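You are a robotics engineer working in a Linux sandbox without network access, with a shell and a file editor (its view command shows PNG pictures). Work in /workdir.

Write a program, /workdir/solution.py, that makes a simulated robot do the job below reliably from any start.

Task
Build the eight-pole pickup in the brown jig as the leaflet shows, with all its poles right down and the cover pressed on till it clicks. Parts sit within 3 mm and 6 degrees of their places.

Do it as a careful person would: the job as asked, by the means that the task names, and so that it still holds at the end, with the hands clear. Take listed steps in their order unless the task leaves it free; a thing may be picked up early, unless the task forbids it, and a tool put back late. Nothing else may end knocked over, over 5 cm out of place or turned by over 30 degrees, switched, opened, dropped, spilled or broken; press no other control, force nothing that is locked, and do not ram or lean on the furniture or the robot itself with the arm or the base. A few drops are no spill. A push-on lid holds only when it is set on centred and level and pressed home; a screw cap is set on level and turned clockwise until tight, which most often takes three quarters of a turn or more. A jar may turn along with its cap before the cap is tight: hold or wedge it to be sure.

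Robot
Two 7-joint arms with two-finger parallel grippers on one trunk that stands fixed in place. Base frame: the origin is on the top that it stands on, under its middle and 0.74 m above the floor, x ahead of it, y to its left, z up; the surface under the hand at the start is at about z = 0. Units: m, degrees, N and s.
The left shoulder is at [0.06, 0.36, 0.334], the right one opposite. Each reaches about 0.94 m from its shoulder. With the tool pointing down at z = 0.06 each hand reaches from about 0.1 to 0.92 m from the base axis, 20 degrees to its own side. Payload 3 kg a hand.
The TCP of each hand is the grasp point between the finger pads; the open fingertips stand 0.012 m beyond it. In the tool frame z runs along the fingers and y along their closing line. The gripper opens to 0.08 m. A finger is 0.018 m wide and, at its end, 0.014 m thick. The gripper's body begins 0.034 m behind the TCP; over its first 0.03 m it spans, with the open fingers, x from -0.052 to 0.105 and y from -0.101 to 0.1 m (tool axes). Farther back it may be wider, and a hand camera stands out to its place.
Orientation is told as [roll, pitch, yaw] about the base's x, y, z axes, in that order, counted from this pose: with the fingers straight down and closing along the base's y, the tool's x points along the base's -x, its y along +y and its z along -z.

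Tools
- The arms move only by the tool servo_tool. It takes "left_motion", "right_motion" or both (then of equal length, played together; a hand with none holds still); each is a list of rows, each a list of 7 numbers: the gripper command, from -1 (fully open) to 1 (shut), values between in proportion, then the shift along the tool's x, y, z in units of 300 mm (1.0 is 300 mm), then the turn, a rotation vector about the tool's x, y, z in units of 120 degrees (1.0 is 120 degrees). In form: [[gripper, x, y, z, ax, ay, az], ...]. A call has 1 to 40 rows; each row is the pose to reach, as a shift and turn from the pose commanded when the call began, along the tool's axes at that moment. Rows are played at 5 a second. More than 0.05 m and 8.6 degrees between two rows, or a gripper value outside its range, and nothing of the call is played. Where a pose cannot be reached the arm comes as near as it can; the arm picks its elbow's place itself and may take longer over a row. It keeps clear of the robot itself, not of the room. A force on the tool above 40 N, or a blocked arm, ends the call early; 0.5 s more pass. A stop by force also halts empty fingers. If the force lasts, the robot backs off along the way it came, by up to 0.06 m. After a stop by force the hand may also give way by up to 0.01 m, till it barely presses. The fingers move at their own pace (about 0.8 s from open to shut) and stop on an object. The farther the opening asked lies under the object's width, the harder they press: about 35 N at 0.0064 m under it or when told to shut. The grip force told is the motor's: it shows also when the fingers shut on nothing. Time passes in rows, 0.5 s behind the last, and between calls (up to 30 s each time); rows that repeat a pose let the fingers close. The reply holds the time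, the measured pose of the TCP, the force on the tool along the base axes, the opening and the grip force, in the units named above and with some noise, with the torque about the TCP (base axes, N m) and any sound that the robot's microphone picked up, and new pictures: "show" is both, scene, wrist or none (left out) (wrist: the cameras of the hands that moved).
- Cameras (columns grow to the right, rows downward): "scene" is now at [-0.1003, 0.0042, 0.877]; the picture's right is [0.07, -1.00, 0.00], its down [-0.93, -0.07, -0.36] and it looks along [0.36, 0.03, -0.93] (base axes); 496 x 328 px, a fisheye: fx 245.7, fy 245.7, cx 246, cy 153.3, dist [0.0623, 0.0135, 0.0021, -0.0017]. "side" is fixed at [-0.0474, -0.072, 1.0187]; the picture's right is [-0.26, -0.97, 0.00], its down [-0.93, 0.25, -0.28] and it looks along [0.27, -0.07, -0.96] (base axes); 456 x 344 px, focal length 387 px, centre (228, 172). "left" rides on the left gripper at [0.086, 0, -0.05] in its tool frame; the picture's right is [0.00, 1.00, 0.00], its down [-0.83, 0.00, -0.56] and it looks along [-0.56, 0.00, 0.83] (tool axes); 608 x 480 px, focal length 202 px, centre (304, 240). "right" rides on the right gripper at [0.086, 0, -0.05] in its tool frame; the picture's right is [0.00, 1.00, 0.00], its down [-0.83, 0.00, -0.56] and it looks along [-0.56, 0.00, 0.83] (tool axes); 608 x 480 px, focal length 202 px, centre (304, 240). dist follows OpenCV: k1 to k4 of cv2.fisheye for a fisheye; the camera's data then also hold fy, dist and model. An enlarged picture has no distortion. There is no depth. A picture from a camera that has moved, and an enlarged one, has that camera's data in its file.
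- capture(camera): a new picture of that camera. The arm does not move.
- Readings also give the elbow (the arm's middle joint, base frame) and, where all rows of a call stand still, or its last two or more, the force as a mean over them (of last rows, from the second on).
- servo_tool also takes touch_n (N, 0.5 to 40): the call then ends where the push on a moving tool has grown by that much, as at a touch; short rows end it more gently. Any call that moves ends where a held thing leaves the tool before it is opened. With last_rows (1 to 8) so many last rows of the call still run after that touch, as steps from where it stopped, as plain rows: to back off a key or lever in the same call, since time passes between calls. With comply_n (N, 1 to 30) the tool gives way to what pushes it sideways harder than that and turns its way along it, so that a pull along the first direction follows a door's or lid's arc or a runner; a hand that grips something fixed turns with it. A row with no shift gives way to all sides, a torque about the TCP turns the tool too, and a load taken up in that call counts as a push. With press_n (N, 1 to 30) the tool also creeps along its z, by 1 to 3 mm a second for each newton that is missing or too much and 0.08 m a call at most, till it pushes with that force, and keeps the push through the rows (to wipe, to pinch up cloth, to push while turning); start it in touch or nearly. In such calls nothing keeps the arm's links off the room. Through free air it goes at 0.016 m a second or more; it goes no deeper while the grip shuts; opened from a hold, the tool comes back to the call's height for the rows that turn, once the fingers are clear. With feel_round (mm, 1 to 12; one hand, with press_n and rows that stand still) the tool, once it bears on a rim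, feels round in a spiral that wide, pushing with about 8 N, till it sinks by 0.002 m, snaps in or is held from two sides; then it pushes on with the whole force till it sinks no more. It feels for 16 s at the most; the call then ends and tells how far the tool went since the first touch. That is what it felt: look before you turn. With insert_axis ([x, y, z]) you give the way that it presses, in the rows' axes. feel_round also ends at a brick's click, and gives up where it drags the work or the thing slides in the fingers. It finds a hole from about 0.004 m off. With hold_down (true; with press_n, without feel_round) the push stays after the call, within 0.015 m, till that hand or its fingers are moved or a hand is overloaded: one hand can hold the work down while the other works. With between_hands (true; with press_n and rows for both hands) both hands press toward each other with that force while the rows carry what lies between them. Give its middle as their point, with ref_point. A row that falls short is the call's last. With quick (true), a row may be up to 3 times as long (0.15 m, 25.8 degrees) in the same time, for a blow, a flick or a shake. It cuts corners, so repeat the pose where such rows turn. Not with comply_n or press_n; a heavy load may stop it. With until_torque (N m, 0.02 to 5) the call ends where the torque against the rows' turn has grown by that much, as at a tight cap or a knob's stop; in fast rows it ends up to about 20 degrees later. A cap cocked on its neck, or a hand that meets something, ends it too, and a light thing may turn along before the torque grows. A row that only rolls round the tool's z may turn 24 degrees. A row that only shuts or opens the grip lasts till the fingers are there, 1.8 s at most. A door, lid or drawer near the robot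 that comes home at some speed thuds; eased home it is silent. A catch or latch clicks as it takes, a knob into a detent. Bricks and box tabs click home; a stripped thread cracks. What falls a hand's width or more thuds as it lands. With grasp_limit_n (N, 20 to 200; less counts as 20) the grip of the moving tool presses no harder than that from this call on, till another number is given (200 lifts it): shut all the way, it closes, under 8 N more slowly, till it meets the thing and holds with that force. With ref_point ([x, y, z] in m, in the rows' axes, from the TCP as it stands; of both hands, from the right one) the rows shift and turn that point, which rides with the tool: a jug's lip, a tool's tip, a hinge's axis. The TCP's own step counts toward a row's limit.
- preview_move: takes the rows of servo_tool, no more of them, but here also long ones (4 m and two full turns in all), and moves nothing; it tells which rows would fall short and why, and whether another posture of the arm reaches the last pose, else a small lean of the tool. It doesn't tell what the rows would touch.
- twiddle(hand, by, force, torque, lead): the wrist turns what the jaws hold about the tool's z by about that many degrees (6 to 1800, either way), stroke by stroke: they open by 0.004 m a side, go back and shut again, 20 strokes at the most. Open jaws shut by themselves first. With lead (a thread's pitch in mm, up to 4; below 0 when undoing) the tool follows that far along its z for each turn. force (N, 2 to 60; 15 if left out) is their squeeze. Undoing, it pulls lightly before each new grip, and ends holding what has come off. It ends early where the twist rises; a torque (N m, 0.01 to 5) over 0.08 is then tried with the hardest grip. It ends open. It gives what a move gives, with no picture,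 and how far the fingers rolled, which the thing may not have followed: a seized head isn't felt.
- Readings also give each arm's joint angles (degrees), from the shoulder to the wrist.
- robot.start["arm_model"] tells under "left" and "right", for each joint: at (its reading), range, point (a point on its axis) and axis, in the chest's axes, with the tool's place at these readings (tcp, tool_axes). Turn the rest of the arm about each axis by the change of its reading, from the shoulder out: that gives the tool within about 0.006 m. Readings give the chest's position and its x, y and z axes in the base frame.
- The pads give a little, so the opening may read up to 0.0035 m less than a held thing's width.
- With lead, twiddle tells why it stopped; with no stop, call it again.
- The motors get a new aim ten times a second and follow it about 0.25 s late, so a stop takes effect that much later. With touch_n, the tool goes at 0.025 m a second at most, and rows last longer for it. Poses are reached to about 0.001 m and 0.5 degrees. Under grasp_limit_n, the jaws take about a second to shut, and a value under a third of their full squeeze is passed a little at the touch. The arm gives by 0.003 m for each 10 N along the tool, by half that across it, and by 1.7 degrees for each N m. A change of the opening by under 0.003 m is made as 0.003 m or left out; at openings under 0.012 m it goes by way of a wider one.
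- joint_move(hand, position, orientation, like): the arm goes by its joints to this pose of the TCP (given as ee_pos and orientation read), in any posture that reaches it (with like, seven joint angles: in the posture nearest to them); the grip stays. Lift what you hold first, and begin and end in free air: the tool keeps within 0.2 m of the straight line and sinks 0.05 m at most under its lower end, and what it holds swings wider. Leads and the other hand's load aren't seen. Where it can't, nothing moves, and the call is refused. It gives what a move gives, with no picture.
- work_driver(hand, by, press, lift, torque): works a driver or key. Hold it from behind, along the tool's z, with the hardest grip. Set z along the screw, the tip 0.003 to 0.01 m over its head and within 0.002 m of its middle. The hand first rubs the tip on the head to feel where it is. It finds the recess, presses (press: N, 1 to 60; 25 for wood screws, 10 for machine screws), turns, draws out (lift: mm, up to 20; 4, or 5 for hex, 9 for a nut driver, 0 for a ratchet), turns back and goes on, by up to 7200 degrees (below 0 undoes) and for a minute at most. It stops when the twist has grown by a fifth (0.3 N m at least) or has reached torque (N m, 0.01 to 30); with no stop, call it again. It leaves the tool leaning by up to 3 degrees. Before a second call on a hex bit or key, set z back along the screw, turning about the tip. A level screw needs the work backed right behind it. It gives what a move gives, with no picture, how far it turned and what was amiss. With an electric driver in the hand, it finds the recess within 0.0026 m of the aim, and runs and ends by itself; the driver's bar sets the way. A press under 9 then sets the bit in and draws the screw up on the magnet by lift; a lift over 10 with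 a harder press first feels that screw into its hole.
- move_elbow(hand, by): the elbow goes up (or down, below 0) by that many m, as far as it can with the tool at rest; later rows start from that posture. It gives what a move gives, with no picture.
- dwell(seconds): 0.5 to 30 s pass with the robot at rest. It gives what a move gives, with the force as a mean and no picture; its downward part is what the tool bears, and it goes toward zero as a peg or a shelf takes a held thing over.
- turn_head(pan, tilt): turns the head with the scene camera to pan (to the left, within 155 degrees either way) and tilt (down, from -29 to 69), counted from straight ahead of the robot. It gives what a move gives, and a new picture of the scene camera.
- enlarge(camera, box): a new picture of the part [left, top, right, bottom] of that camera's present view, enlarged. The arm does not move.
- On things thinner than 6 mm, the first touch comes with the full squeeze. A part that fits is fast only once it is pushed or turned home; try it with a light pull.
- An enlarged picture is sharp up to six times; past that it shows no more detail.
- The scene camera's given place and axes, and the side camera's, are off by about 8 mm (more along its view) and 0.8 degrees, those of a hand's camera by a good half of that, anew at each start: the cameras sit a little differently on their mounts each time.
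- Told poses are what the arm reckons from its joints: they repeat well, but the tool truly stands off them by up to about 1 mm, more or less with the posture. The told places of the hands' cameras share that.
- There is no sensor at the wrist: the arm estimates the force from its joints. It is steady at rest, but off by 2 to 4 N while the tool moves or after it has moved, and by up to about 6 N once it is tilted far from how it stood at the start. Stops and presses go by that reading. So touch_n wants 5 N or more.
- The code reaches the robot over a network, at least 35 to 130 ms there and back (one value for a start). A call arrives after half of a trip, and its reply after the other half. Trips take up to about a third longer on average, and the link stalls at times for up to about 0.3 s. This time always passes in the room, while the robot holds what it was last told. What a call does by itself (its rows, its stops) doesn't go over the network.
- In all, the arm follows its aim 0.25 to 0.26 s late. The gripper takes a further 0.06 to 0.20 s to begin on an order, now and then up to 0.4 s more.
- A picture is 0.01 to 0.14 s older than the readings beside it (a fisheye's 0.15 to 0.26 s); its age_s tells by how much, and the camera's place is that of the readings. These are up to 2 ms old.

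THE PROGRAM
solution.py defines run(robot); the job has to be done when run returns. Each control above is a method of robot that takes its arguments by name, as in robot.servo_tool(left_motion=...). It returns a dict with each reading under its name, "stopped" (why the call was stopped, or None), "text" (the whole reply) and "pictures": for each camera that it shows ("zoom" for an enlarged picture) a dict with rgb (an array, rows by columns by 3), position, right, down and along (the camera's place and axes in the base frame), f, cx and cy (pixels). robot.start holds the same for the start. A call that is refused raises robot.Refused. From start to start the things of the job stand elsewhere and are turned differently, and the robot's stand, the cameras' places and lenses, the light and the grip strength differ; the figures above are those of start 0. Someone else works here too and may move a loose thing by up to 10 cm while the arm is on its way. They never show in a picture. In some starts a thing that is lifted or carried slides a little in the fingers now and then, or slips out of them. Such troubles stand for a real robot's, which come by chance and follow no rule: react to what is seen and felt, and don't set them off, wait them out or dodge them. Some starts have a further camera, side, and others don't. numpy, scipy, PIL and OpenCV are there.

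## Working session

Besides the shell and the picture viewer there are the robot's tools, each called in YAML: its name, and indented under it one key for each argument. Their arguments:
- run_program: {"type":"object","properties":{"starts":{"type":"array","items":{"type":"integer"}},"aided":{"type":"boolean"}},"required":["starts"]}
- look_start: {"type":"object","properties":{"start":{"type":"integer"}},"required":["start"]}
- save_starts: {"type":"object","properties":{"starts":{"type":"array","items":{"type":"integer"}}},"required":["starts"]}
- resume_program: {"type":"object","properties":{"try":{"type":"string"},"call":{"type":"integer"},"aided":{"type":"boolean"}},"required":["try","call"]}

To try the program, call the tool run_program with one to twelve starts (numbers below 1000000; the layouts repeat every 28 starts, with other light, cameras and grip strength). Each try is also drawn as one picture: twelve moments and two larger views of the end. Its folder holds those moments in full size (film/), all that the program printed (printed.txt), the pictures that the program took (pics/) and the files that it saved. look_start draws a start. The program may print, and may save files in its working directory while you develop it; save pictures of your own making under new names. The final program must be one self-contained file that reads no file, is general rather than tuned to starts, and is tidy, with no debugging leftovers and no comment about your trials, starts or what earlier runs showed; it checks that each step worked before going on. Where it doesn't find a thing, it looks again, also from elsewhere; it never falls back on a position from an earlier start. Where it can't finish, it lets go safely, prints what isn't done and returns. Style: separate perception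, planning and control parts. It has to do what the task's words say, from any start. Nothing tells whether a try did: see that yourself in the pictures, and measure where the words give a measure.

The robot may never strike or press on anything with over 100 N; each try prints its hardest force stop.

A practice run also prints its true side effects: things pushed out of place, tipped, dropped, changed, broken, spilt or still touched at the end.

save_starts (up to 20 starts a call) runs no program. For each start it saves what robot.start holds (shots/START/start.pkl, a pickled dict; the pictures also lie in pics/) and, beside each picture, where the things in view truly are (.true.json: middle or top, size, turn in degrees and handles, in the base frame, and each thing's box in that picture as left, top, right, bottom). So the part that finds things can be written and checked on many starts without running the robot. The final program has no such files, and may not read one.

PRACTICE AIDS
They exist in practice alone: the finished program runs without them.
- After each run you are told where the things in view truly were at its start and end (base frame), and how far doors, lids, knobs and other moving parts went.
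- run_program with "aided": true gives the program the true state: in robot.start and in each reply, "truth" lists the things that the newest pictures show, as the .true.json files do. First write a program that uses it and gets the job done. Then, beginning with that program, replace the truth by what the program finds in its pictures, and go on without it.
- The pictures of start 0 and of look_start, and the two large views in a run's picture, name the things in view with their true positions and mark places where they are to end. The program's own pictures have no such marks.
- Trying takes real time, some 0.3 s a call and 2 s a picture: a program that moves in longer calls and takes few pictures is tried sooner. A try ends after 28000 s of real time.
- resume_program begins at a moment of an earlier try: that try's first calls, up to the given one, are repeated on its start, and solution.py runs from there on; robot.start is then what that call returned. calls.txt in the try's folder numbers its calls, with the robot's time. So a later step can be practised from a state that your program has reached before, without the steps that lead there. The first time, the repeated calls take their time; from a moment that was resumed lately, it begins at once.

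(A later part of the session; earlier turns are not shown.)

```bash
cd /workdir && cat src/45_inspection.py src/50_kinematics.py src/70_control.py src/75_pilot.py
```

```text
# ----------------------------------------------------------------------------- close looks

def bounds_of(thing, margin=6.0):
    (x, y), z = thing.shape.size[:2] / 2 + margin, thing.shape.size[2]
    return transform(thing.pose, Solid.box((-x, x), (-y, y), (-margin / 2, z + margin / 2)).corners)


def along_sight(pose, point, view, height):
    """The pose moved along the line of sight to one of its points, till that point has the given height.

    One picture tells a direction much better than a distance, and heights on the bench are known.
    """
    point = transform(pose, point)
    ray = point - view.eye
    return shifted(pose, ray * (height - point[2]) / ray[2])


def share_seen(thing, view, screens):
    return len(Outline(view, thing.shape, thing.pose, screens).points) / len(thing.shape.points)


def sighting(thing, view, screens, shift=4.0, turn=3.0, focus=None):
    """The fit of a resting thing near its last place; it is most exact at the focus."""
    turn = 0.0 if thing.shape is POLE and not is_lying(thing.pose) else turn
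    depth = 0.2 if thing.shape is POLE else 1.0
    fit = locate(thing.shape, thing.pose, [view], on_table(thing.pose, shift, turn, 0),
                 on_table(thing.pose, shift, turn, depth), screens)
    focus = thing.place if focus is None else focus
    fit.pose = along_sight(fit.pose, transform(inverse(thing.pose), focus), view, focus[2])
    return fit


class Grip:
    """A part in the fingers: its pose in the tool frame, taken while it still rests on the bench."""

    def __init__(self, thing, tool, hold, view, screens):
        self.thing = thing
        thing.pose = tool @ inverse(hold)
        fit = self.fit(thing.pose, view, screens, (2.5, 0.6, 2.5, 0, 0, 0), 0.3)
        self.support, self.seen = fit.support, inverse(tool) @ fit.pose
        self.pose = inverse(tool) @ along_sight(fit.pose, (0, 0, 0), view, thing.pose[2, 3])

    def fit(self, guess, view, screens, span, swing, depth=1.5):
        return locate(self.thing.shape, guess, [view], span, (1.5, 0.4, depth, 0.2, swing, 0.2), screens)

    def follow_slide(self, tool, view, screens):
        """Takes account of how the part has moved in the fingers; False if it does not show."""
        before = tool @ self.seen
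        fit = self.fit(before, view, screens, (6, 0, 6, 0, 9, 0), 4.0)
        slide = motion_of(inverse(before) @ along_sight(fit.pose, (0, 0, 0), view, before[2, 3]))
        if fit.support > 0.3 and (abs(slide[0]) > 0.45 or abs(slide[4]) > 1.5):
            change = inverse(tool) @ fit.pose @ inverse(self.seen)
            self.seen, self.pose = change @ self.seen, change @ self.pose
        self.thing.pose = tool @ self.pose
        return fit.support > 0.3

    @property
    def load(self):
        return [self.thing.shape.hull.placed(self.pose)]


def seated_fit(thing, view, screens):
    """The fit of a part that has been let go at its seat, however it has come to rest."""
    if thing.shape is POLE:
        return locate(POLE, thing.pose, [view], (0, 0, 8, 0, 0, 0), (0.5, 0.5, 6, 0.5, 0.5, 0.01), screens)
    swings = np.degrees(3 / thing.shape.size[1::-1].clip(30))
    return locate(thing.shape, thing.pose, [view], (3, 2, 0, swings[0], 1.6 * swings[1], 2), (3, 3, 2, 5, 5, 3), screens)


# =============================================================================
# Planning: the arms' reach
# =============================================================================

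def spin(axis, angles):
    """Rotation matrices about one axis, for an array of angles in radians."""
    cross = np.cross(np.eye(3), axis)
    angles = np.asarray(angles)[..., None, None]
    return np.eye(3) + np.sin(angles) * cross + (1 - np.cos(angles)) * cross @ cross


def turned(rotations, vectors):
    return (rotations @ np.asarray(vectors)[..., None])[..., 0]


def angle_about(axis, start, end):
    return np.arctan2(np.cross(start, end) @ axis, (start * end).sum(axis=-1) - (start @ axis) * (end @ axis))


def two_turns(outer, inner, start, end, branch):
    """Angles about two square axes, the inner one first, that take start to end; NaN if none do."""
    along_outer, along_inner = end @ outer, start @ inner
    rest = (start * start).sum(axis=-1) - along_outer ** 2 - along_inner ** 2
    across = branch * np.sqrt(np.where(rest >= 0, rest, np.nan))
    middle = along_outer[..., None] * outer + along_inner[..., None] * inner + across[..., None] * np.cross(outer, inner)
    return angle_about(outer, middle, end), angle_about(inner, start, middle)


class Linkage:
    """Kinematics of one arm, from the model that the robot tells."""

    def __init__(self, start, hand):
        model = start["arm_model"][hand]
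        chest = frame(np.array(start["chest axes"]).T, 1000 * np.array(start["chest position"]))
        self.rest, self.limits = np.array(model["at"]), np.array(model["range"])
        self.points = transform(chest, 1000 * np.array(model["point"]))
        self.axes = unit(np.array(model["axis"]) @ chest[:3, :3].T)
        tool = Rotation.from_matrix(np.array(model["tool_axes"]).T).as_matrix()
        self.tool = chest @ frame(tool, 1000 * np.array(model["tcp"]))
        self.shoulder = self.points[1]

    def postures(self, tool):
        """All postures that put the tool there, with the last joint in steps of four degrees."""
        shoulder, elbow, wrist, flange = self.points[[1, 3, 5, 6]]
        last = np.radians(np.arange(*self.limits[6], 4.0) - self.rest[6])
        last, wrist_branch, shoulder_branch = (grid.ravel() for grid in np.meshgrid(last, (-1, 1), (-1, 1)))
        move = tool @ inverse(self.tool)
        rotation = move[:3, :3] @ spin(self.axes[6], -last)
        reach = transform(move, flange) + turned(rotation, wrist - flange) - shoulder
        upper, fore = shoulder - elbow, wrist - elbow
        cosine = (upper @ upper + fore @ fore - (reach ** 2).sum(axis=1)) / (
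            2 * np.linalg.norm(upper) * np.linalg.norm(fore))
        opened = angle_about(self.axes[3], fore, upper)
        bend = opened - np.sign(opened) * np.arccos(np.where(np.abs(cosine) <= 1, cosine, np.nan))
        back = elbow + turned(spin(self.axes[3], -bend), upper) - wrist
        roll, pitch = two_turns(self.axes[4], self.axes[5], turned(rotation.transpose(0, 2, 1), -reach), back,
                                wrist_branch)
        ball = rotation @ spin(self.axes[5], -pitch) @ spin(self.axes[4], -roll) @ spin(self.axes[3], -bend)
        pan, lift = two_turns(self.axes[0], self.axes[1], np.tile(self.axes[2], (len(last), 1)), ball @ self.axes[2],
                              shoulder_branch)
        twisted = spin(self.axes[1], -lift) @ spin(self.axes[0], -pan) @ ball @ self.axes[1]
        twist = angle_about(self.axes[2], self.axes[1], twisted)
        joints = self.rest + np.degrees(np.stack([pan, lift, twist, bend, roll, pitch, last], axis=1))
        middle = self.limits.mean(axis=1)
        joints = (joints - middle + 180) % 360 - 180 + middle
        return joints[self.slack(joints) > 0]

    def slack(self, joints):
        """Degrees left to the nearest joint limit."""
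        return np.minimum(joints - self.limits[:, 0], self.limits[:, 1] - joints).min(axis=-1)

    def skeleton(self, joints):
        """The joints' places and the tool's pose, for an array of postures."""
        joints = np.atleast_2d(joints)
        rotation, shift = np.tile(np.eye(3), (len(joints), 1, 1)), np.zeros((len(joints), 3))
        places = []
        for point, axis, angles in zip(self.points, self.axes, np.radians(joints - self.rest).T):
            places.append(rotation @ point + shift)
            rotation = rotation @ spin(axis, angles)
            shift = places[-1] - rotation @ point
        moves = np.tile(np.eye(4), (len(joints), 1, 1))
        moves[:, :3, :3], moves[:, :3, 3] = rotation, shift
        return np.stack(places, axis=1), moves @ self.tool


# =============================================================================
# Control
# =============================================================================

class Arm:
    """One arm with its gripper and its camera."""

    def __init__(self, robot, hand):
        self.robot, self.hand = robot, hand
        self.linkage = Linkage(robot.start, hand)
        self.reply = robot.start
        self.aim, self.landings = self.pose, 10
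        self.asked_opening = WIDE_OPEN
        self.mount, self.calibrated = CAMERA_MOUNT, False

    # ------------------------------------------------------------------------- readings

    def reading(self, name):
        return np.array(self.reply[f"{self.hand}_{name}"], float)

    @property
    def pose(self):
        rotation = Rotation.from_euler("xyz", self.reading("orientation"), degrees=True).as_matrix()
        return frame(rotation @ POINTING_DOWN, 1000 * self.reading("ee_pos"))

    @property
    def opening(self):
        return 1000 * float(self.reading("grip_width"))

    @property
    def joints(self):
        return self.reading("joint angles")

    @property
    def force(self):
        return self.reading("contact_force")

    # ------------------------------------------------------------------------- moving

    def rows(self, poses):
        grip = float(np.clip(1 - 2 * self.asked_opening / WIDE_OPEN, -1, 1))
        return [[grip, *map(float, motion_of(inverse(self.aim) @ pose) / np.repeat((300, 120), 3))] for pose in poses]

    def steps(self, path, stride, turn=7.5):
        poses = []
        for start, end in zip([self.aim, *path], path):
            distance, angle = gap_between(start, end)
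            count = int(max(distance / stride, angle / turn)) + 1
            poses += [blend(start, end, (k + 1) / count) for k in range(count)]
        return poses

    def shortfall(self, path):
        """What the robot says stands in the way of this path, or None."""
        reply = self.robot.preview_move(**{f"{self.hand}_motion": self.rows(self.steps(path, 150, 40))})
        return reply.get(f"{self.hand} hand would fall short")

    def follow(self, path, stride=40.0, opening=None, rest=1, **options):
        """Plays the path and tells whether the tool got to its end."""
        if opening is not None:
            self.asked_opening = opening
        poses = self.steps(path, stride)
        poses += poses[-1:] * rest
        for first in range(0, len(poses), 40):
            batch = poses[first:first + 40]
            distance, angle = gap_between(self.aim, batch[-1])
            self.reply = self.robot.servo_tool(**{f"{self.hand}_motion": self.rows(batch)}, **options)
            self.aim = batch[-1]
            pressed = "press_n" in options
            missed = np.any(np.array(gap_between(self.aim, self.pose)) > (6, 4)) and not pressed
            if self.reply["stopped"] or missed or pressed:
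                self.aim, self.landings = self.pose, 0
            elif distance + angle > 2 and self.force[2] < 5:
                self.landings += 1
                self.aim = blend(self.aim, self.pose, max(1 / self.landings, 0.1))
            if self.reply["stopped"] or missed:
                return False
        return True

    def set_opening(self, opening, **options):
        return self.follow([self.aim], opening=opening, **options)

    def align(self, goal, tolerance, radius=0.0):
        """Comes down onto the goal until points so far from the tool are about that near to their places."""
        for attempt in range(8):
            self.follow([raised(goal, 4), goal], stride=8)
            error = np.linalg.norm(self.pose[:2, 3] - goal[:2, 3])
            twist = radius * np.radians(motion_of(self.pose @ inverse(goal))[5])
            if np.hypot(error, twist) < tolerance * (1 + attempt / 10):
                return

    def lower(self, goal, touch=6.0):
        """Goes down to the goal or to a touch that a second try confirms; gives the height that is left."""
        for _ in range(4):
            before = self.pose[2, 3]
            if self.follow([goal], stride=4, touch_n=touch) or self.pose[2, 3] - goal[2, 3] < 3 or before - self.pose[2, 3] < 1.5:
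                break
        return self.pose[2, 3] - goal[2, 3]

    def press(self, force, path=(), **options):
        """Presses straight down, standing still or along a path."""
        self.follow(path or [self.aim], stride=3, rest=2 if path else 8, press_n=force,
                    insert_axis=(-self.aim[2, :3]).tolist(), **options)

    def jump(self, goal, like):
        """Goes to the goal by the joints, in the posture nearest to the given one."""
        orientation = Rotation.from_matrix(goal[:3, :3] @ POINTING_DOWN).as_euler("xyz", degrees=True)
        try:
            self.reply = self.robot.joint_move(hand=self.hand, position=(goal[:3, 3] / 1000).tolist(),
                                               orientation=orientation.tolist(), like=list(map(float, like)))
        except self.robot.Refused:
            return False
        arrived = not self.reply["stopped"] and gap_between(goal, self.pose)[0] < 3
        self.aim, self.landings = (goal, 10) if arrived else (self.pose, 0)
        return arrived

    # ------------------------------------------------------------------------- looking

    def camera(self):
        """The view that the camera has now, without a picture."""
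        picture = {"rgb": np.zeros((480, 608, 3), np.uint8), "f": 202.0, "cx": 304.0, "cy": 240.0}
        return self.view_of(picture)

    def view_of(self, picture):
        screens = [*(solid.placed(self.pose) for solid in hand_solids(self.opening)[:5]), *ARM_COLUMNS]
        return View(picture, self.pose @ self.mount, screens, round(self.opening, 1))

    def enlarged(self, middle, zoom):
        half = np.array([304.0, 240.0]) / zoom
        middle = np.clip(middle, half, (608, 480) - half)
        box = np.r_[middle - half, middle + half].clip(0, (608, 480, 608, 480))
        return self.view_of(self.robot.enlarge(camera=self.hand, box=box.tolist())["pictures"]["zoom"])

    def overview(self):
        return self.view_of(self.robot.capture(camera=self.hand)["pictures"][self.hand])

    def mosaic(self, points):
        """Enlarged pictures that cover these points, joined into one view."""
        pixels, tile = self.camera().project(np.asarray(points, float)), np.array([152, 120])
        low, high = pixels.min(axis=0).clip(0), pixels.max(axis=0).clip(None, (608, 480))
        counts = np.ceil((high - low) / tile - 0.1).astype(int).clip(1, (3, 2))
        corner = np.clip((low + high - counts * tile) // 2, 0, (608, 480) - counts * tile)
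        tiles = [[self.enlarged(corner + tile * (column + 0.5, row + 0.5), 4.0) for column in range(counts[0])]
                 for row in range(counts[1])]
        view = tiles[0][0]
        view.rgb = joined([[tile.rgb for tile in row] for row in tiles])
        return view

    def look_at(self, points):
        """The closest view that holds all these points."""
        pixels = (self.camera().project(np.asarray(points, float)) + 0.5).clip(0, (608, 480))
        low, high = pixels.min(axis=0), pixels.max(axis=0)
        zoom = np.clip(np.min((608, 480) / np.maximum(high - low, 1.0)), 1.0, 6.0)
        return self.enlarged((low + high) / 2, zoom)

    def calibrate(self):
        """Finds how the camera sits on the hand, from the fingers at two openings."""
        self.mount, views = CAMERA_MOUNT, []
        for opening in (24.0, WIDE_OPEN):
            self.set_opening(opening, rest=4)
            bounds = Solid.box((-18, 18), (-opening / 2 - 32, opening / 2 + 32), (-34, 18)).corners
            view = self.look_at(transform(self.pose, bounds))
            view.pose, view.screens = CAMERA_MOUNT, []
            views.append(view)
        fit = Fit(np.eye(4))
        for span in (16, 4, 2):
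            fit = locate(Fingers(), fit.pose, views, (span, span, span, 0, 0, 0), (5, 5, 5, 0.6, 0.6, 0.6))
        self.mount = inverse(fit.pose) @ CAMERA_MOUNT
        self.calibrated = fit.support > 0.65
        return self.calibrated


class Setback(Exception):
    """A step has not worked, and the job has to be planned anew."""


class Lost(Setback):
    """A thing is not where it was thought to be, and has to be looked for."""


HIGH_UP = 330.0
READY = {"left": tool_pose(280, -100, HIGH_UP), "right": tool_pose(350, -500, HIGH_UP, 0, 15)}
PARKED = {"left": tool_pose(450, 450, 420), "right": tool_pose(300, -820, 420, -45)}


class Pilot:
    """Takes the hands from place to place; one works while the other is parked."""

    def __init__(self, arms, reach, bench):
        self.arms, self.reach, self.bench = arms, reach, bench
        self.working = None

    def engage(self, hand):
        """The arm of this hand, with the other one out of its way."""
        if hand != self.working:
            for arm in self.arms.values():
                self.rise(arm)
            other = HANDS[hand == "left"]
            self.working = None
            if not (self.hop(self.arms[other], PARKED[other]) and self.hop(self.arms[hand], READY[hand])):
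                raise Setback("the arms do not get out of each other's way")
            self.working = hand
        return self.arms[hand]

    def hop(self, arm, goal):
        """Goes from one pose above everything on the bench to another; False if that is out of reach."""
        posture = self.reach[arm.hand].best(goal)[1]
        return posture is not None and (arm.jump(goal, posture) or arm.follow([goal]))

    def rise(self, arm):
        """Gets the hand above everything on the bench."""
        if arm.pose[2, 3] > HIGH_UP - 5:
            return
        if self.bench.jig:
            self.travel(arm, READY[arm.hand], self.reach[arm.hand].best(READY[arm.hand])[1])
        else:
            arm.follow([raised(arm.aim, HIGH_UP + 30 - arm.aim[2, 3])], rest=0)

    def lift(self, arm, load=()):
        """Goes straight up to where the hand passes over the work."""
        return arm.follow([hovering(arm.aim, self.bench, load)], stride=12)

    def travel(self, arm, goal, posture, onward=(), load=()):
        """Goes to the goal, in a posture from which the onward poses are in reach."""
        room, reach = Room(self.bench), self.reach[arm.hand]
        opening = arm.opening if load else max(arm.opening, arm.asked_opening)
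        turn, posture = reach.plain_turn(goal, arm.joints), reach.near(goal, posture)
        arrived = turn is not None and self.go_straight(arm, room, goal, turn, onward, opening, load)
        if posture is not None and (not arrived or np.abs(arm.joints - posture)[[2, 4]].max() > 45):
            for route in itertools.islice(joint_routes(room, reach, arm.joints, posture, opening, load), 1):
                self.arrive(arm, all(arm.jump(reach.linkage.skeleton(joints)[1][0], joints) for joints in route))
                arrived = self.go_straight(arm, room, goal, 0, onward, opening, load)
        if not (arrived or turn is None and self.go_straight(arm, room, goal, 0, onward, opening, load)):
            reach.refused.append([goal, *onward][-1])
            raise Setback(f"the {arm.hand} arm finds no way to {goal[:3, 3].round()}")

    def go_straight(self, arm, room, goal, turn, onward, opening, load):
        for path in itertools.islice(servo_routes(room, arm.aim, goal, turn, opening, load), 2):
            if not arm.shortfall([*path, *onward]):
                self.arrive(arm, arm.follow(path))
                return True
        return False

    @staticmethod
    def arrive(arm, arrived):
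        if not arrived:
            raise Lost(f"the {arm.hand} arm was stopped on its way: {arm.reply['stopped']}")
```

```bash
cd /workdir && cat src/60_planning.py
```

```text
COLUMNS = (((60, 360, 0), (60, 360, 333), 0), ((60, -360, 0), (60, -360, 333), 0), ((0, 0, 0), (-130, 0, 850), 25))
HAND_POINTS = np.vstack([*(solid.corners for solid in BODY_SOLIDS[:3]), [(0, 0, -130), (0, 0, -207), (0, 0, -250)]])
HAND_BERTH = np.r_[np.full(len(HAND_POINTS) - 3, 98.0), 120, 120, 120]
FOREARM_BERTH = 183.0


class Reach:
    """Which postures of one arm keep clear of the robot itself and of the leaflets."""

    def __init__(self, linkage, bench):
        self.linkage, self.bench = linkage, bench
        self.refused, self._known = [], {}

    def clearance(self, joints):
        """Millimetres to spare in each of these postures, and the height of its elbow."""
        places, tools = self.linkage.skeleton(joints)
        hand = HAND_POINTS @ tools[:, :3, :3].transpose(0, 2, 1) + tools[:, None, :3, 3]
        elbow, wrist = places[:, 3], places[:, 5]
        forearm = wrist[:, None] + np.array([0, 0.15, 0.3, 0.6, 1.0])[:, None] * (elbow - wrist)[:, None]
        spare = [forearm[..., 2] - 125, elbow[:, 2:] - 200]
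        for foot, top, slimmer in COLUMNS:
            axis = np.array(foot, float), np.array(top, float)
            spare.append(distance_to_segment(hand, *axis) - HAND_BERTH + slimmer)
            spare.append(distance_to_segment(forearm, *axis) - FOREARM_BERTH + 2 * slimmer)
        spare += [leaflet.hull.distance(forearm) - 100 for leaflet in self.bench.leaflets]
        return np.hstack(spare).min(axis=1), elbow[:, 2]

    def options(self, tool):
        """The clear postures that reach this pose, and how awkward each is."""
        joints = self.linkage.postures(tool)
        joints = joints[(self.linkage.slack(joints) > 4) & (joints[:, 3] > 37)]
        if not len(joints):
            return joints, np.zeros(0)
        spare, elbow = self.clearance(joints)
        shortages = np.stack([20 - self.linkage.slack(joints), 55 - joints[:, 3], 20 - spare, (420 - elbow) / 8])
        strain = ((shortages.clip(0) / 12) ** 2).sum(axis=0) + ((joints[:, [2, 4]] / 70) ** 2).sum(axis=1)
        return joints[spare > 0], strain[spare > 0]

    def near(self, tool, joints):
        """The clear posture for this pose that is the best to go to from the given one, or None."""
        options, strain = self.options(tool)
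        return options[np.argmin(np.linalg.norm(options - joints, axis=1) / 15 + strain)] if len(options) else None

    def plain_turn(self, tool, joints):
        """The change of yaw on the way from this posture to the pose; None if the arm has to be rearranged."""
        goal = self.near(tool, joints)
        if goal is None or np.abs(goal - joints)[[2, 4]].max() > 60 or min(goal[5], joints[5]) < 8:
            return None
        poses = self.linkage.skeleton(np.linspace(joints, goal, 20))[1]
        return wrapped(np.diff([station_of(pose)[3] for pose in poses])).sum()

    def best(self, tool):
        """The least strain and its posture for working at this pose and just above it."""
        if any(np.all(np.array(gap_between(tool, other)) < (25, 12)) for other in self.refused):
            return np.inf, None
        key = tuple(station_of(tool).round())
        if key not in self._known:
            self._known[key] = np.inf, None
            low, low_strain = self.options(tool)
            high, high_strain = self.options(raised(tool, 40)) if len(low) else (low, low_strain)
            if len(high):
                change = np.linalg.norm(low[:, None] - high, axis=2)
                strain = np.maximum(low_strain[:, None], high_strain) + ((change - 15).clip(0) / 10) ** 2
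                if strain.min() < 12:
                    self._known[key] = strain.min(), low[strain.min(axis=1).argmin()]
        return self._known[key]


# ----------------------------------------------------------------------------- room for the hand

FOOT_OUTLINE = [(x, side * y) for side in (-1, 1) for x, y in ((73, 12), (62, 38), (10, 90), (-15, 98), (-150, 98))]
ARM_FEET = [Solid.prism(FOOT_OUTLINE, 0, 140).placed(motion(60, y)) for y in (-360, 360)]
CRUISING_HEIGHT = 34.0
FINGER_MARGIN, BODY_MARGIN = 1.0, 3.0


class Room:
    """The solids that a hand has to keep clear of."""

    def __init__(self, bench, without=()):
        self.solids = [*ARM_FEET, *bench.guitar, *bench.jig.solids,
                       *(LEAFLET.hull.placed(leaflet.pose @ motion(-5)) for leaflet in bench.leaflets),
                       *(thing.hull for thing in bench.fixtures + bench.loose if thing not in without)]
        for thing in bench.built:
            self.solids += thing.solids if thing.shape is BASEPLATE else [thing.hull]
        self.lows = np.array([solid.low for solid in self.solids])
        self.highs = np.array([solid.high for solid in self.solids])
        self._admitted = {}

    def gap(self, solid, enough):
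        """The distance to the nearest solid, if it is less than enough."""
        near = np.flatnonzero((np.maximum(self.lows - solid.high, solid.low - self.highs) < enough).all(axis=1))
        return min([enough, *(solid.separation(self.solids[k]) for k in near)])

    def spare(self, tool, opening, load=(), rise=0.0, enough=0.0):
        """Millimetres to spare beyond the margins, for a hand that may rise straight up from here."""
        fingers = finger_solids(round(opening, 1))
        for solid, margin in [*((solid, FINGER_MARGIN) for solid in [*fingers, *load]),
                              *((solid, BODY_MARGIN) for solid in BODY_SOLIDS)]:
            solid = solid.placed(tool).swept(rise * UP) if rise else solid.placed(tool)
            enough = min(self.gap(solid, enough + margin), solid.low[2]) - margin
            if enough < 0:
                break
        return enough

    def admits(self, tool, opening, rise=25.0):
        key = (tool.tobytes(), opening, rise)
        if key not in self._admitted:
            self._admitted[key] = self.spare(tool, opening, rise=rise) >= 0
        return self._admitted[key]


def lowest_point(tool, load=()):
    return min(solid.placed(tool).low[2] for solid in [*finger_solids(20.0), *BODY_SOLIDS[:3], *load])


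def hovering(tool, bench, load=(), floor=None):
    """The pose above this one at which the hand and its load pass over the parts, loose or built."""
    floor = floor or max([CRUISING_HEIGHT, *(thing.hull.high[2] + 9 for thing in bench.built)])
    return raised(tool, max(0.0, floor - lowest_point(tool, load)))


# ----------------------------------------------------------------------------- routes

def between(start, end, stride=20.0, turn=10.0):
    """Poses from one station to another, the last included."""
    count = int(max(np.linalg.norm(end[:3] - start[:3]) / stride, np.abs(end[3:] - start[3:]).max() / turn)) + 1
    return [tool_pose(*(start + (end - start) * (k + 1) / count)) for k in range(count)]


def is_free(room, poses, opening, load):
    """Whether the hand keeps its distance along the way, or at least as much as it has at the ends."""
    ends = (poses[0], poses[-1])
    wanted = min(room.spare(pose, opening, load, enough=6.0) for pose in ends) - 0.5
    floor = min(CRUISING_HEIGHT, *(lowest_point(pose, load) for pose in ends)) - 3
    return all(lowest_point(pose, load) > floor and room.spare(pose, opening, load, enough=6.0) >= wanted
               for pose in poses[1:-1])


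def servo_routes(room, start, goal, turn, opening, load):
    """Paths of the tool that are free, the plainest first; turn is a hint of the change of yaw."""
    first, last = station_of(start), station_of(goal)
    last[3] = first[3] + turn + wrapped(last[3] - first[3] - turn)
    middle = (first + last) / 2
    for extra, via in itertools.product((0, 18, 45, 120), (None, (320, middle[1]), (370, middle[1]), (250, -150))):
        height = min(first[2], last[2]) + extra
        stations = [np.r_[end[:2], max(end[2], height), end[3:]] for end in (first, last)]
        if via is not None:
            stations[1:1] = [np.r_[via, end[2:]] for end in stations]
        stations = [first, *stations, last]
        legs = [leg for leg in zip(stations, stations[1:]) if np.abs(leg[1] - leg[0]).max() > 0.5]
        if is_free(room, [start, *(pose for leg in legs for pose in between(*leg)), goal], opening, load):
            paths = [between(*leg, 150, 40) for leg in legs]
            yield [pose for path in paths for pose in [*path, path[-1]]][:-2] + [goal]


def joint_routes(room, reach, start, goal, opening, load):
    """Series of postures from one to another that are free, the shortest first."""
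    def tool_at(joints):
        return reach.linkage.skeleton(joints)[1]

    def above(joints):
        tool = tool_at(joints)[0]
        outward = unit((tool[:3, 3] - reach.linkage.shoulder) * (1, 1, 0))
        lifted = (reach.near(shifted(tool, shift), joints) for shift in (90 * UP, 90 * UP + 70 * outward, 260 * UP))
        return [None, *(posture for posture in lifted if posture is not None)]

    hubs = [None]
    for place in ((300, 0.6 * reach.linkage.shoulder[1], 400), (330, 1.3 * reach.linkage.shoulder[1], 400)):
        hub = reach.best(tool_pose(*place))[1]
        if hub is not None:
            hubs.append(np.r_[hub[:6], (start[6] + goal[6]) / 2])
    routes = [np.array([posture for posture in (start, *stops, goal) if posture is not None])
              for stops in itertools.product(above(start), hubs, above(goal))]
    for route in sorted(routes, key=lambda route: np.linalg.norm(np.diff(route, axis=0), axis=1).sum()):
        legs = [np.linspace(a, b, int(np.abs(b - a).max() / 5) + 2) for a, b in zip(route, route[1:])]
        spare = reach.clearance(np.vstack(legs))[0]
        if spare.min() > min(spare[0], 0) - 8 and is_free(room, tool_at(np.vstack(legs)), opening, load):
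            yield [posture for leg in legs for posture in leg[:0:-12][::-1]]


# ----------------------------------------------------------------------------- moves

@dataclass(frozen=True)
class Handling:
    """How a kind of part is taken, dragged and set in."""
    tips: tuple      # heights of the fingertips over its foot
    offsets: tuple   # places of the grip along it
    back: tuple      # height of the face that the fingertips drag it by, and their opening
    mouth: float     # height over its seat at which it begins to enter
    entry: float     # how far it has to have entered before it is let go
    play: float      # how far it can lie off the middle of its seat


HANDLING = {
    BASEPLATE: Handling((1.5, 3.8), (0, 6, -6, 15, -15, 25, -25, 34, -34), (2.2, 2.0), 2.85, 2.5, 1.2),
    MAGNET: Handling((3.3,), (0, 8, -8, 16, -16, 23, -23), (6.0, 22.0), 4.7, 1.4, 1.2),
    COIL: Handling((7.0,), (0, 10, -10, 20, -20, 28, -28), (12.0, 36.0), 10.0, 3.5, 0.7),
    POLE: Handling((15.0, 18.5), (0,), (24.0, 0.0), 17.8, 6.0, 0.5),
    COVER: Handling((4.0, 9.0), (0, 10, -10, 20, -20, 32, -32), (16.0, 40.0), 19.5, 19.0, 1.0),
}


@dataclass(eq=False)
class Seat:
    """The place of a part, counted from the thing that it goes on or into."""
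    shape: Shape
    mate: Thing
    offset: np.ndarray

    @property
    def pose(self):
        return self.mate.pose @ self.offset


@dataclass
class Stance:
    """A pose of the tool that is free and in reach."""
    tool: np.ndarray
    opening: float
    cost: float
    posture: np.ndarray


@dataclass
class Move:
    """A part is carried, or dragged, from where the hand meets it to where the hand leaves it."""
    hand: str
    thing: Thing
    hold: np.ndarray
    start: Stance
    end: Stance
    cost: float
    seat: Seat = None
    drags: bool = False


def open_seats(bench, shape):
    """The seats for this kind of part that are still empty."""
    def built(kind):
        return [thing for thing in bench.built if thing.shape is kind]

    if shape is BASEPLATE:
        seats = [Seat(shape, bench.jig, motion(z=JIG_TOP))]
    elif shape is POLE:
        seats = [Seat(shape, coil, motion(x, 0, -5.8)) for coil in built(COIL) for x in HOLE_PLACES]
    else:
        offsets = {MAGNET: [(0, 0, 2.2)], COIL: [(0, y, 8.0) for y in ROW_PLACES], COVER: [(0, 0, 7.0)]}[shape]
        seats = [Seat(shape, built(BASEPLATE)[0], motion(*offset)) for offset in offsets]
    return [seat for seat in seats if all(gap_between(seat.pose, thing.pose)[0] > 6 for thing in built(shape))]


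def tip_to_tool(pitch):
    """Where the TCP is from the fingers' lowest corner, along and above the bench."""
    sine, cosine = np.sin(np.radians(abs(pitch))), np.cos(np.radians(pitch))
    return np.sign(pitch) * (FINGERTIP * sine - 9 * cosine), FINGERTIP * cosine + 9 * sine


def holds_on(thing):
    """Poses of the tool in the frame of a part, each with a cost."""
    if thing.shape is POLE and is_lying(thing.pose):
        return [((pitch - 47) ** 2 / 900, inverse(LYING_POLE) @ tool_pose(
            8 + tip_to_tool(abs(pitch))[0], 0, 0.8 + tip_to_tool(pitch)[1], 180 * (pitch < 0), pitch))
            for pitch in (47, 43, 50, -26)]
    handling = HANDLING[thing.shape]
    return [(((pitch - 4) / 18) ** 2 + (offset / 18) ** 2 + 0.3 * rank,
             tool_pose(offset, 0, tip + tip_to_tool(pitch)[1], 0, pitch))
            for pitch in (0, 10, -10, 20, -20, 30, -27, 40, -33) for offset in handling.offsets
            for rank, tip in enumerate(handling.tips)]


def likenesses(shape, pose):
    """The poses in which a part is the same as in this one."""
    if shape is POLE and is_lying(pose):
        middle, heading = transform(pose, (0, 0, 12)), np.degrees(np.arctan2(pose[1, 2], pose[0, 2]))
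        return [motion(*(middle - 4.75 * UP), rz=heading + turn) @ LYING_POLE for turn in (0, 180)]
    return [pose @ motion(rz=turn) for turn in range(0, 360, 15 if shape is POLE else 180)]


def stood_up(tool, foot):
    """The tool turned back about a pole's foot as far as the pole still rights itself, to keep the hand off the bench."""
    pitch = station_of(tool)[4]
    back = np.clip(pitch, -31, 45) - pitch
    pivot = frame(tool[:3, :3], foot[:3, 3])
    return raised(pivot @ motion(ry=np.clip(back, -13, 13)) @ inverse(pivot) @ tool, abs(back) / 12)


def lowest_release(room, shape, tool):
    """The least lift over this pose at which the fingers have room to open, and their opening."""
    handling = HANDLING[shape]
    for lift in np.arange(0, handling.mouth - handling.entry + 1.1, 0.5):
        for opening in shape.size[1] + np.array([7.0, 4.5]):
            if room.admits(raised(tool, lift), opening):
                return lift, opening
    return None, None


class Planner:
    """Chooses the next move towards getting a part into its seat."""

    def __init__(self, bench, arms):
        self.bench, self.arms = bench, arms
        self.reach = {hand: Reach(arm.linkage, bench) for hand, arm in arms.items()}
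        self.hand, self.tried = "left", []

    def stance(self, hand, tool, room, openings):
        """The stance with the first of these openings that there is room for, or None."""
        for rank, opening in enumerate(openings):
            if room.admits(tool, opening):
                strain, posture = self.reach[hand].best(tool)
                return None if posture is None else Stance(tool, opening, strain + rank, posture)
        return None

    def pick(self, hand, thing, tool, room):
        return self.stance(hand, tool, room, thing.shape.size[1] + np.array([11.0, 7.0, 4.5]))

    def releases(self, hand, shape, hold, goal, room, seated):
        """The stances that let a part go at the goal, or as high over a seat as it may be."""
        handling = HANDLING[shape]
        for pose in likenesses(shape, goal):
            tool = raised(pose @ hold, handling.mouth - handling.entry) if seated else stood_up(pose @ hold, pose)
            stance = self.stance(hand, tool, room, shape.size[1] + np.array([7.0, 4.5]))
            if stance:
                stance.tool = pose @ hold if seated else tool
                yield stance

    def ways_to_take(self, thing, room, limit):
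        """Effort, hand, hold and stances of each way that costs less than the limit; the plainest first."""
        choices = [(cost + 2.5 * (hand != self.hand), hand, hold) for cost, hold in holds_on(thing) for hand in HANDS]
        for effort, hand, hold in sorted(choices, key=lambda choice: choice[0]):
            if effort >= limit():
                return
            stances = [self.pick(hand, thing, pose @ hold, room) for pose in likenesses(thing.shape, thing.pose)]
            stances = [stance for stance in stances if stance and effort + stance.cost < limit()]
            if stances:
                yield effort, hand, hold, stances

    def transfer(self, thing, goal, room, limit, seat=None):
        """The best way to carry a part to the goal at less than this cost, or None."""
        best = None
        for effort, hand, hold, starts in self.ways_to_take(thing, room, lambda: best.cost if best else limit):
            for end, start in itertools.product(self.releases(hand, thing.shape, hold, goal, room, bool(seat)), starts):
                way = np.linalg.norm(start.posture - end.posture) + np.linalg.norm(start.posture - self.arms[hand].joints) / 2
                cost = effort + start.cost + end.cost + way / 300 + self.reluctance(start.tool)
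                if cost < (best.cost if best else limit):
                    best = Move(hand, thing, hold, start, end, cost, seat)
        return best

    def reluctance(self, tool):
        """A cost on what has been tried before."""
        return 1.5 * sum(np.all(np.array(gap_between(tool, other)) < (5, 8)) for other in self.tried)

    def is_handy(self, shape, pose, room):
        """Whether a part that lies so can be taken plainly, with room to spare."""
        tip, opening = HANDLING[shape].tips[0], shape.size[1] + 13
        tools = (pose @ motion(rz=turn) @ tool_pose(offset, 0, tip + tip_to_tool(pitch)[1], 0, pitch)
                 for pitch in (0, 20) for offset in (0, 16, -16) for turn in (0, 180))
        return any(room.admits(tool, opening) and min(self.reach[hand].best(tool)[0] for hand in HANDS) < 5
                   for tool in tools)

    def free_spots(self, thing, origin, room, shun=None):
        """Poses on the open bench for this part, the roomy ones near the origin first."""
        (_, low), (_, high) = self.bench.area(200)
        spots = [motion(x, y, rz=yaw) for x in range(120, 420, 20) for y in np.arange(low, high, 20)
                 for yaw in ((0,) if thing.shape is POLE else (0, 45, 90, 135))]
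        spine = np.linspace(-0.5, 0.5, 5)[:, None] * (thing.shape.size[0] - thing.shape.size[1], 0, 0) + 3 * UP
        points = np.array([transform(spot, spine) for spot in spots])
        space = np.min([solid.distance(points).min(axis=1) for solid in room.solids], axis=0) - thing.shape.size[1] / 2
        places = points[:, 2]
        costs = np.linalg.norm(places - origin, axis=1) / 8 - np.minimum(space, 35)
        if shun is not None:
            costs += (120 - np.linalg.norm(places - shun.place, axis=1)).clip(0)
        return [spots[k] for k in np.argsort(costs) if space[k] > 15]

    def relay(self, thing, seat):
        """A move to a spot from which the part can go into its seat."""
        room, moves = Room(self.bench, [thing]), []
        if not any(self.ways_to_take(thing, room, lambda: 18)):
            return None
        for spot in self.free_spots(thing, (thing.place + seat.pose[:3, 3]) / 2, room)[:120:2]:
            onward = self.transfer(Thing(thing.shape, spot), seat.pose, room, 8, seat)
            move = onward and self.transfer(thing, spot, room, min([30, *(move.cost for move in moves)]) - onward.cost)
            if move:
                move.cost += onward.cost
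                moves.append(move)
            if len(moves) > 2:
                break
        return moves[-1] if moves else None

    def set_aside(self, thing, shun):
        room = Room(self.bench, [thing])
        moves = (self.transfer(thing, spot, room, 12) for spot in self.free_spots(thing, thing.place, room, shun)[:20])
        return next(filter(None, moves), None)

    def presses(self, thing, room):
        """Cost, hand, hold and stance of each way to put the fingertips on a part's back; the best first."""
        (height, opening), found = HANDLING[thing.shape].back, []
        for hand, side, skew, pitch, aside in itertools.product(
                HANDS, (90, -90), (0, 20, -20), (0, -12, 15, -22, 30, -28, 42), (0, 4, -4)):
            along, above = tip_to_tool(pitch)
            hold = motion(rz=side + skew) @ tool_pose(along + aside, 0, height + above, 0, pitch)
            stance = None if skew and aside else self.stance(hand, thing.pose @ hold, room, [opening])
            if stance:
                effort = 2.5 * (hand != self.hand) + (pitch / 15) ** 2 + abs(aside) / 3 + abs(skew) / 8
                found.append((effort + stance.cost + self.reluctance(stance.tool), hand, hold, stance))
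        return sorted(found, key=lambda press: press[0])

    def drag(self, thing, room):
        """A move that draws a part along the bench by its back, to where it can be taken."""
        starts = self.presses(thing, room)[:24] if thing.shape is not POLE else []
        for poses in self.slides(thing, room) if starts else ():
            for cost, hand, hold, start in starts:
                end = self.stance(hand, poses[-1] @ hold, room, [start.opening])
                if end and all(room.admits(pose @ hold, start.opening, 0) for pose in poses[:-1]):
                    return Move(hand, thing, hold, start, end, cost + end.cost, drags=True)
        return None

    def slides(self, thing, room):
        """Free ways along the bench after most of which the part is handy; the shortest first."""
        steps = [(far * np.cos(way), far * np.sin(way), turn) for far in (14, 24, 36, 50, 66, 84)
                 for way in np.radians(range(0, 360, 30)) for turn in (0, 25, -25, 50, -50, 75, -75)]
        snug = room.gap(thing.hull, 3.0) - 0.5
        for x, y, turn in sorted(steps, key=lambda step: np.hypot(*step[:2]) + 0.5 * abs(step[2])):
            poses = [shifted(thing.pose @ motion(rz=share * turn), (share * x, share * y, 0))
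                     for share in (0.12, 0.25, 0.4, 0.55, 0.75, 1.0)]
            if (all(room.gap(thing.shape.hull.placed(pose), 3.0) >= snug for pose in poses[::-1])
                    and all(self.is_handy(thing.shape, pose, room) for pose in poses[-2:])):
                yield poses

    def unblock(self, thing):
        """A move of a loose neighbour that keeps this part from being taken or dragged."""
        others = [other for other in self.bench.loose if other is not thing]
        others = sorted(others, key=lambda other: other.hull.separation(thing.hull))[:4]
        for group in [*([other] for other in others), others[:2], others]:
            room = Room(self.bench, [thing, *group])
            if any(self.ways_to_take(thing, room, lambda: 12)) or self.drag(thing, room):
                for other in group:
                    move = self.set_aside(other, thing) or self.drag(other, Room(self.bench, [other]))
                    if move:
                        return move
        return None

    def direct(self, things, seats, limit):
        best = None
        for seat in seats:
            for thing in things:
                room = Room(self.bench, [thing])
                best = self.transfer(thing, seat.pose, room, best.cost - 0.7 if best else limit, seat) or best
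            if best:
                break
        return best

    def next_move(self, shape):
        """Straight into a seat if that can be done; else by way of the bench, or after making room."""
        here = self.arms[self.hand].pose[:3, 3]
        things = sorted((thing for thing in self.bench.loose if thing.shape is shape),
                        key=lambda thing: np.linalg.norm(thing.place - here))
        seats = open_seats(self.bench, shape)
        move = self.direct(things, seats[:1], 3) or self.direct(things, seats[:2], 9)
        for thing in things:
            move = move or self.relay(thing, seats[0]) or self.drag(thing, Room(self.bench, [thing]))
        move = move or self.direct(things, seats, 25)
        for thing in things:
            move = move or self.unblock(thing)
        return move
```

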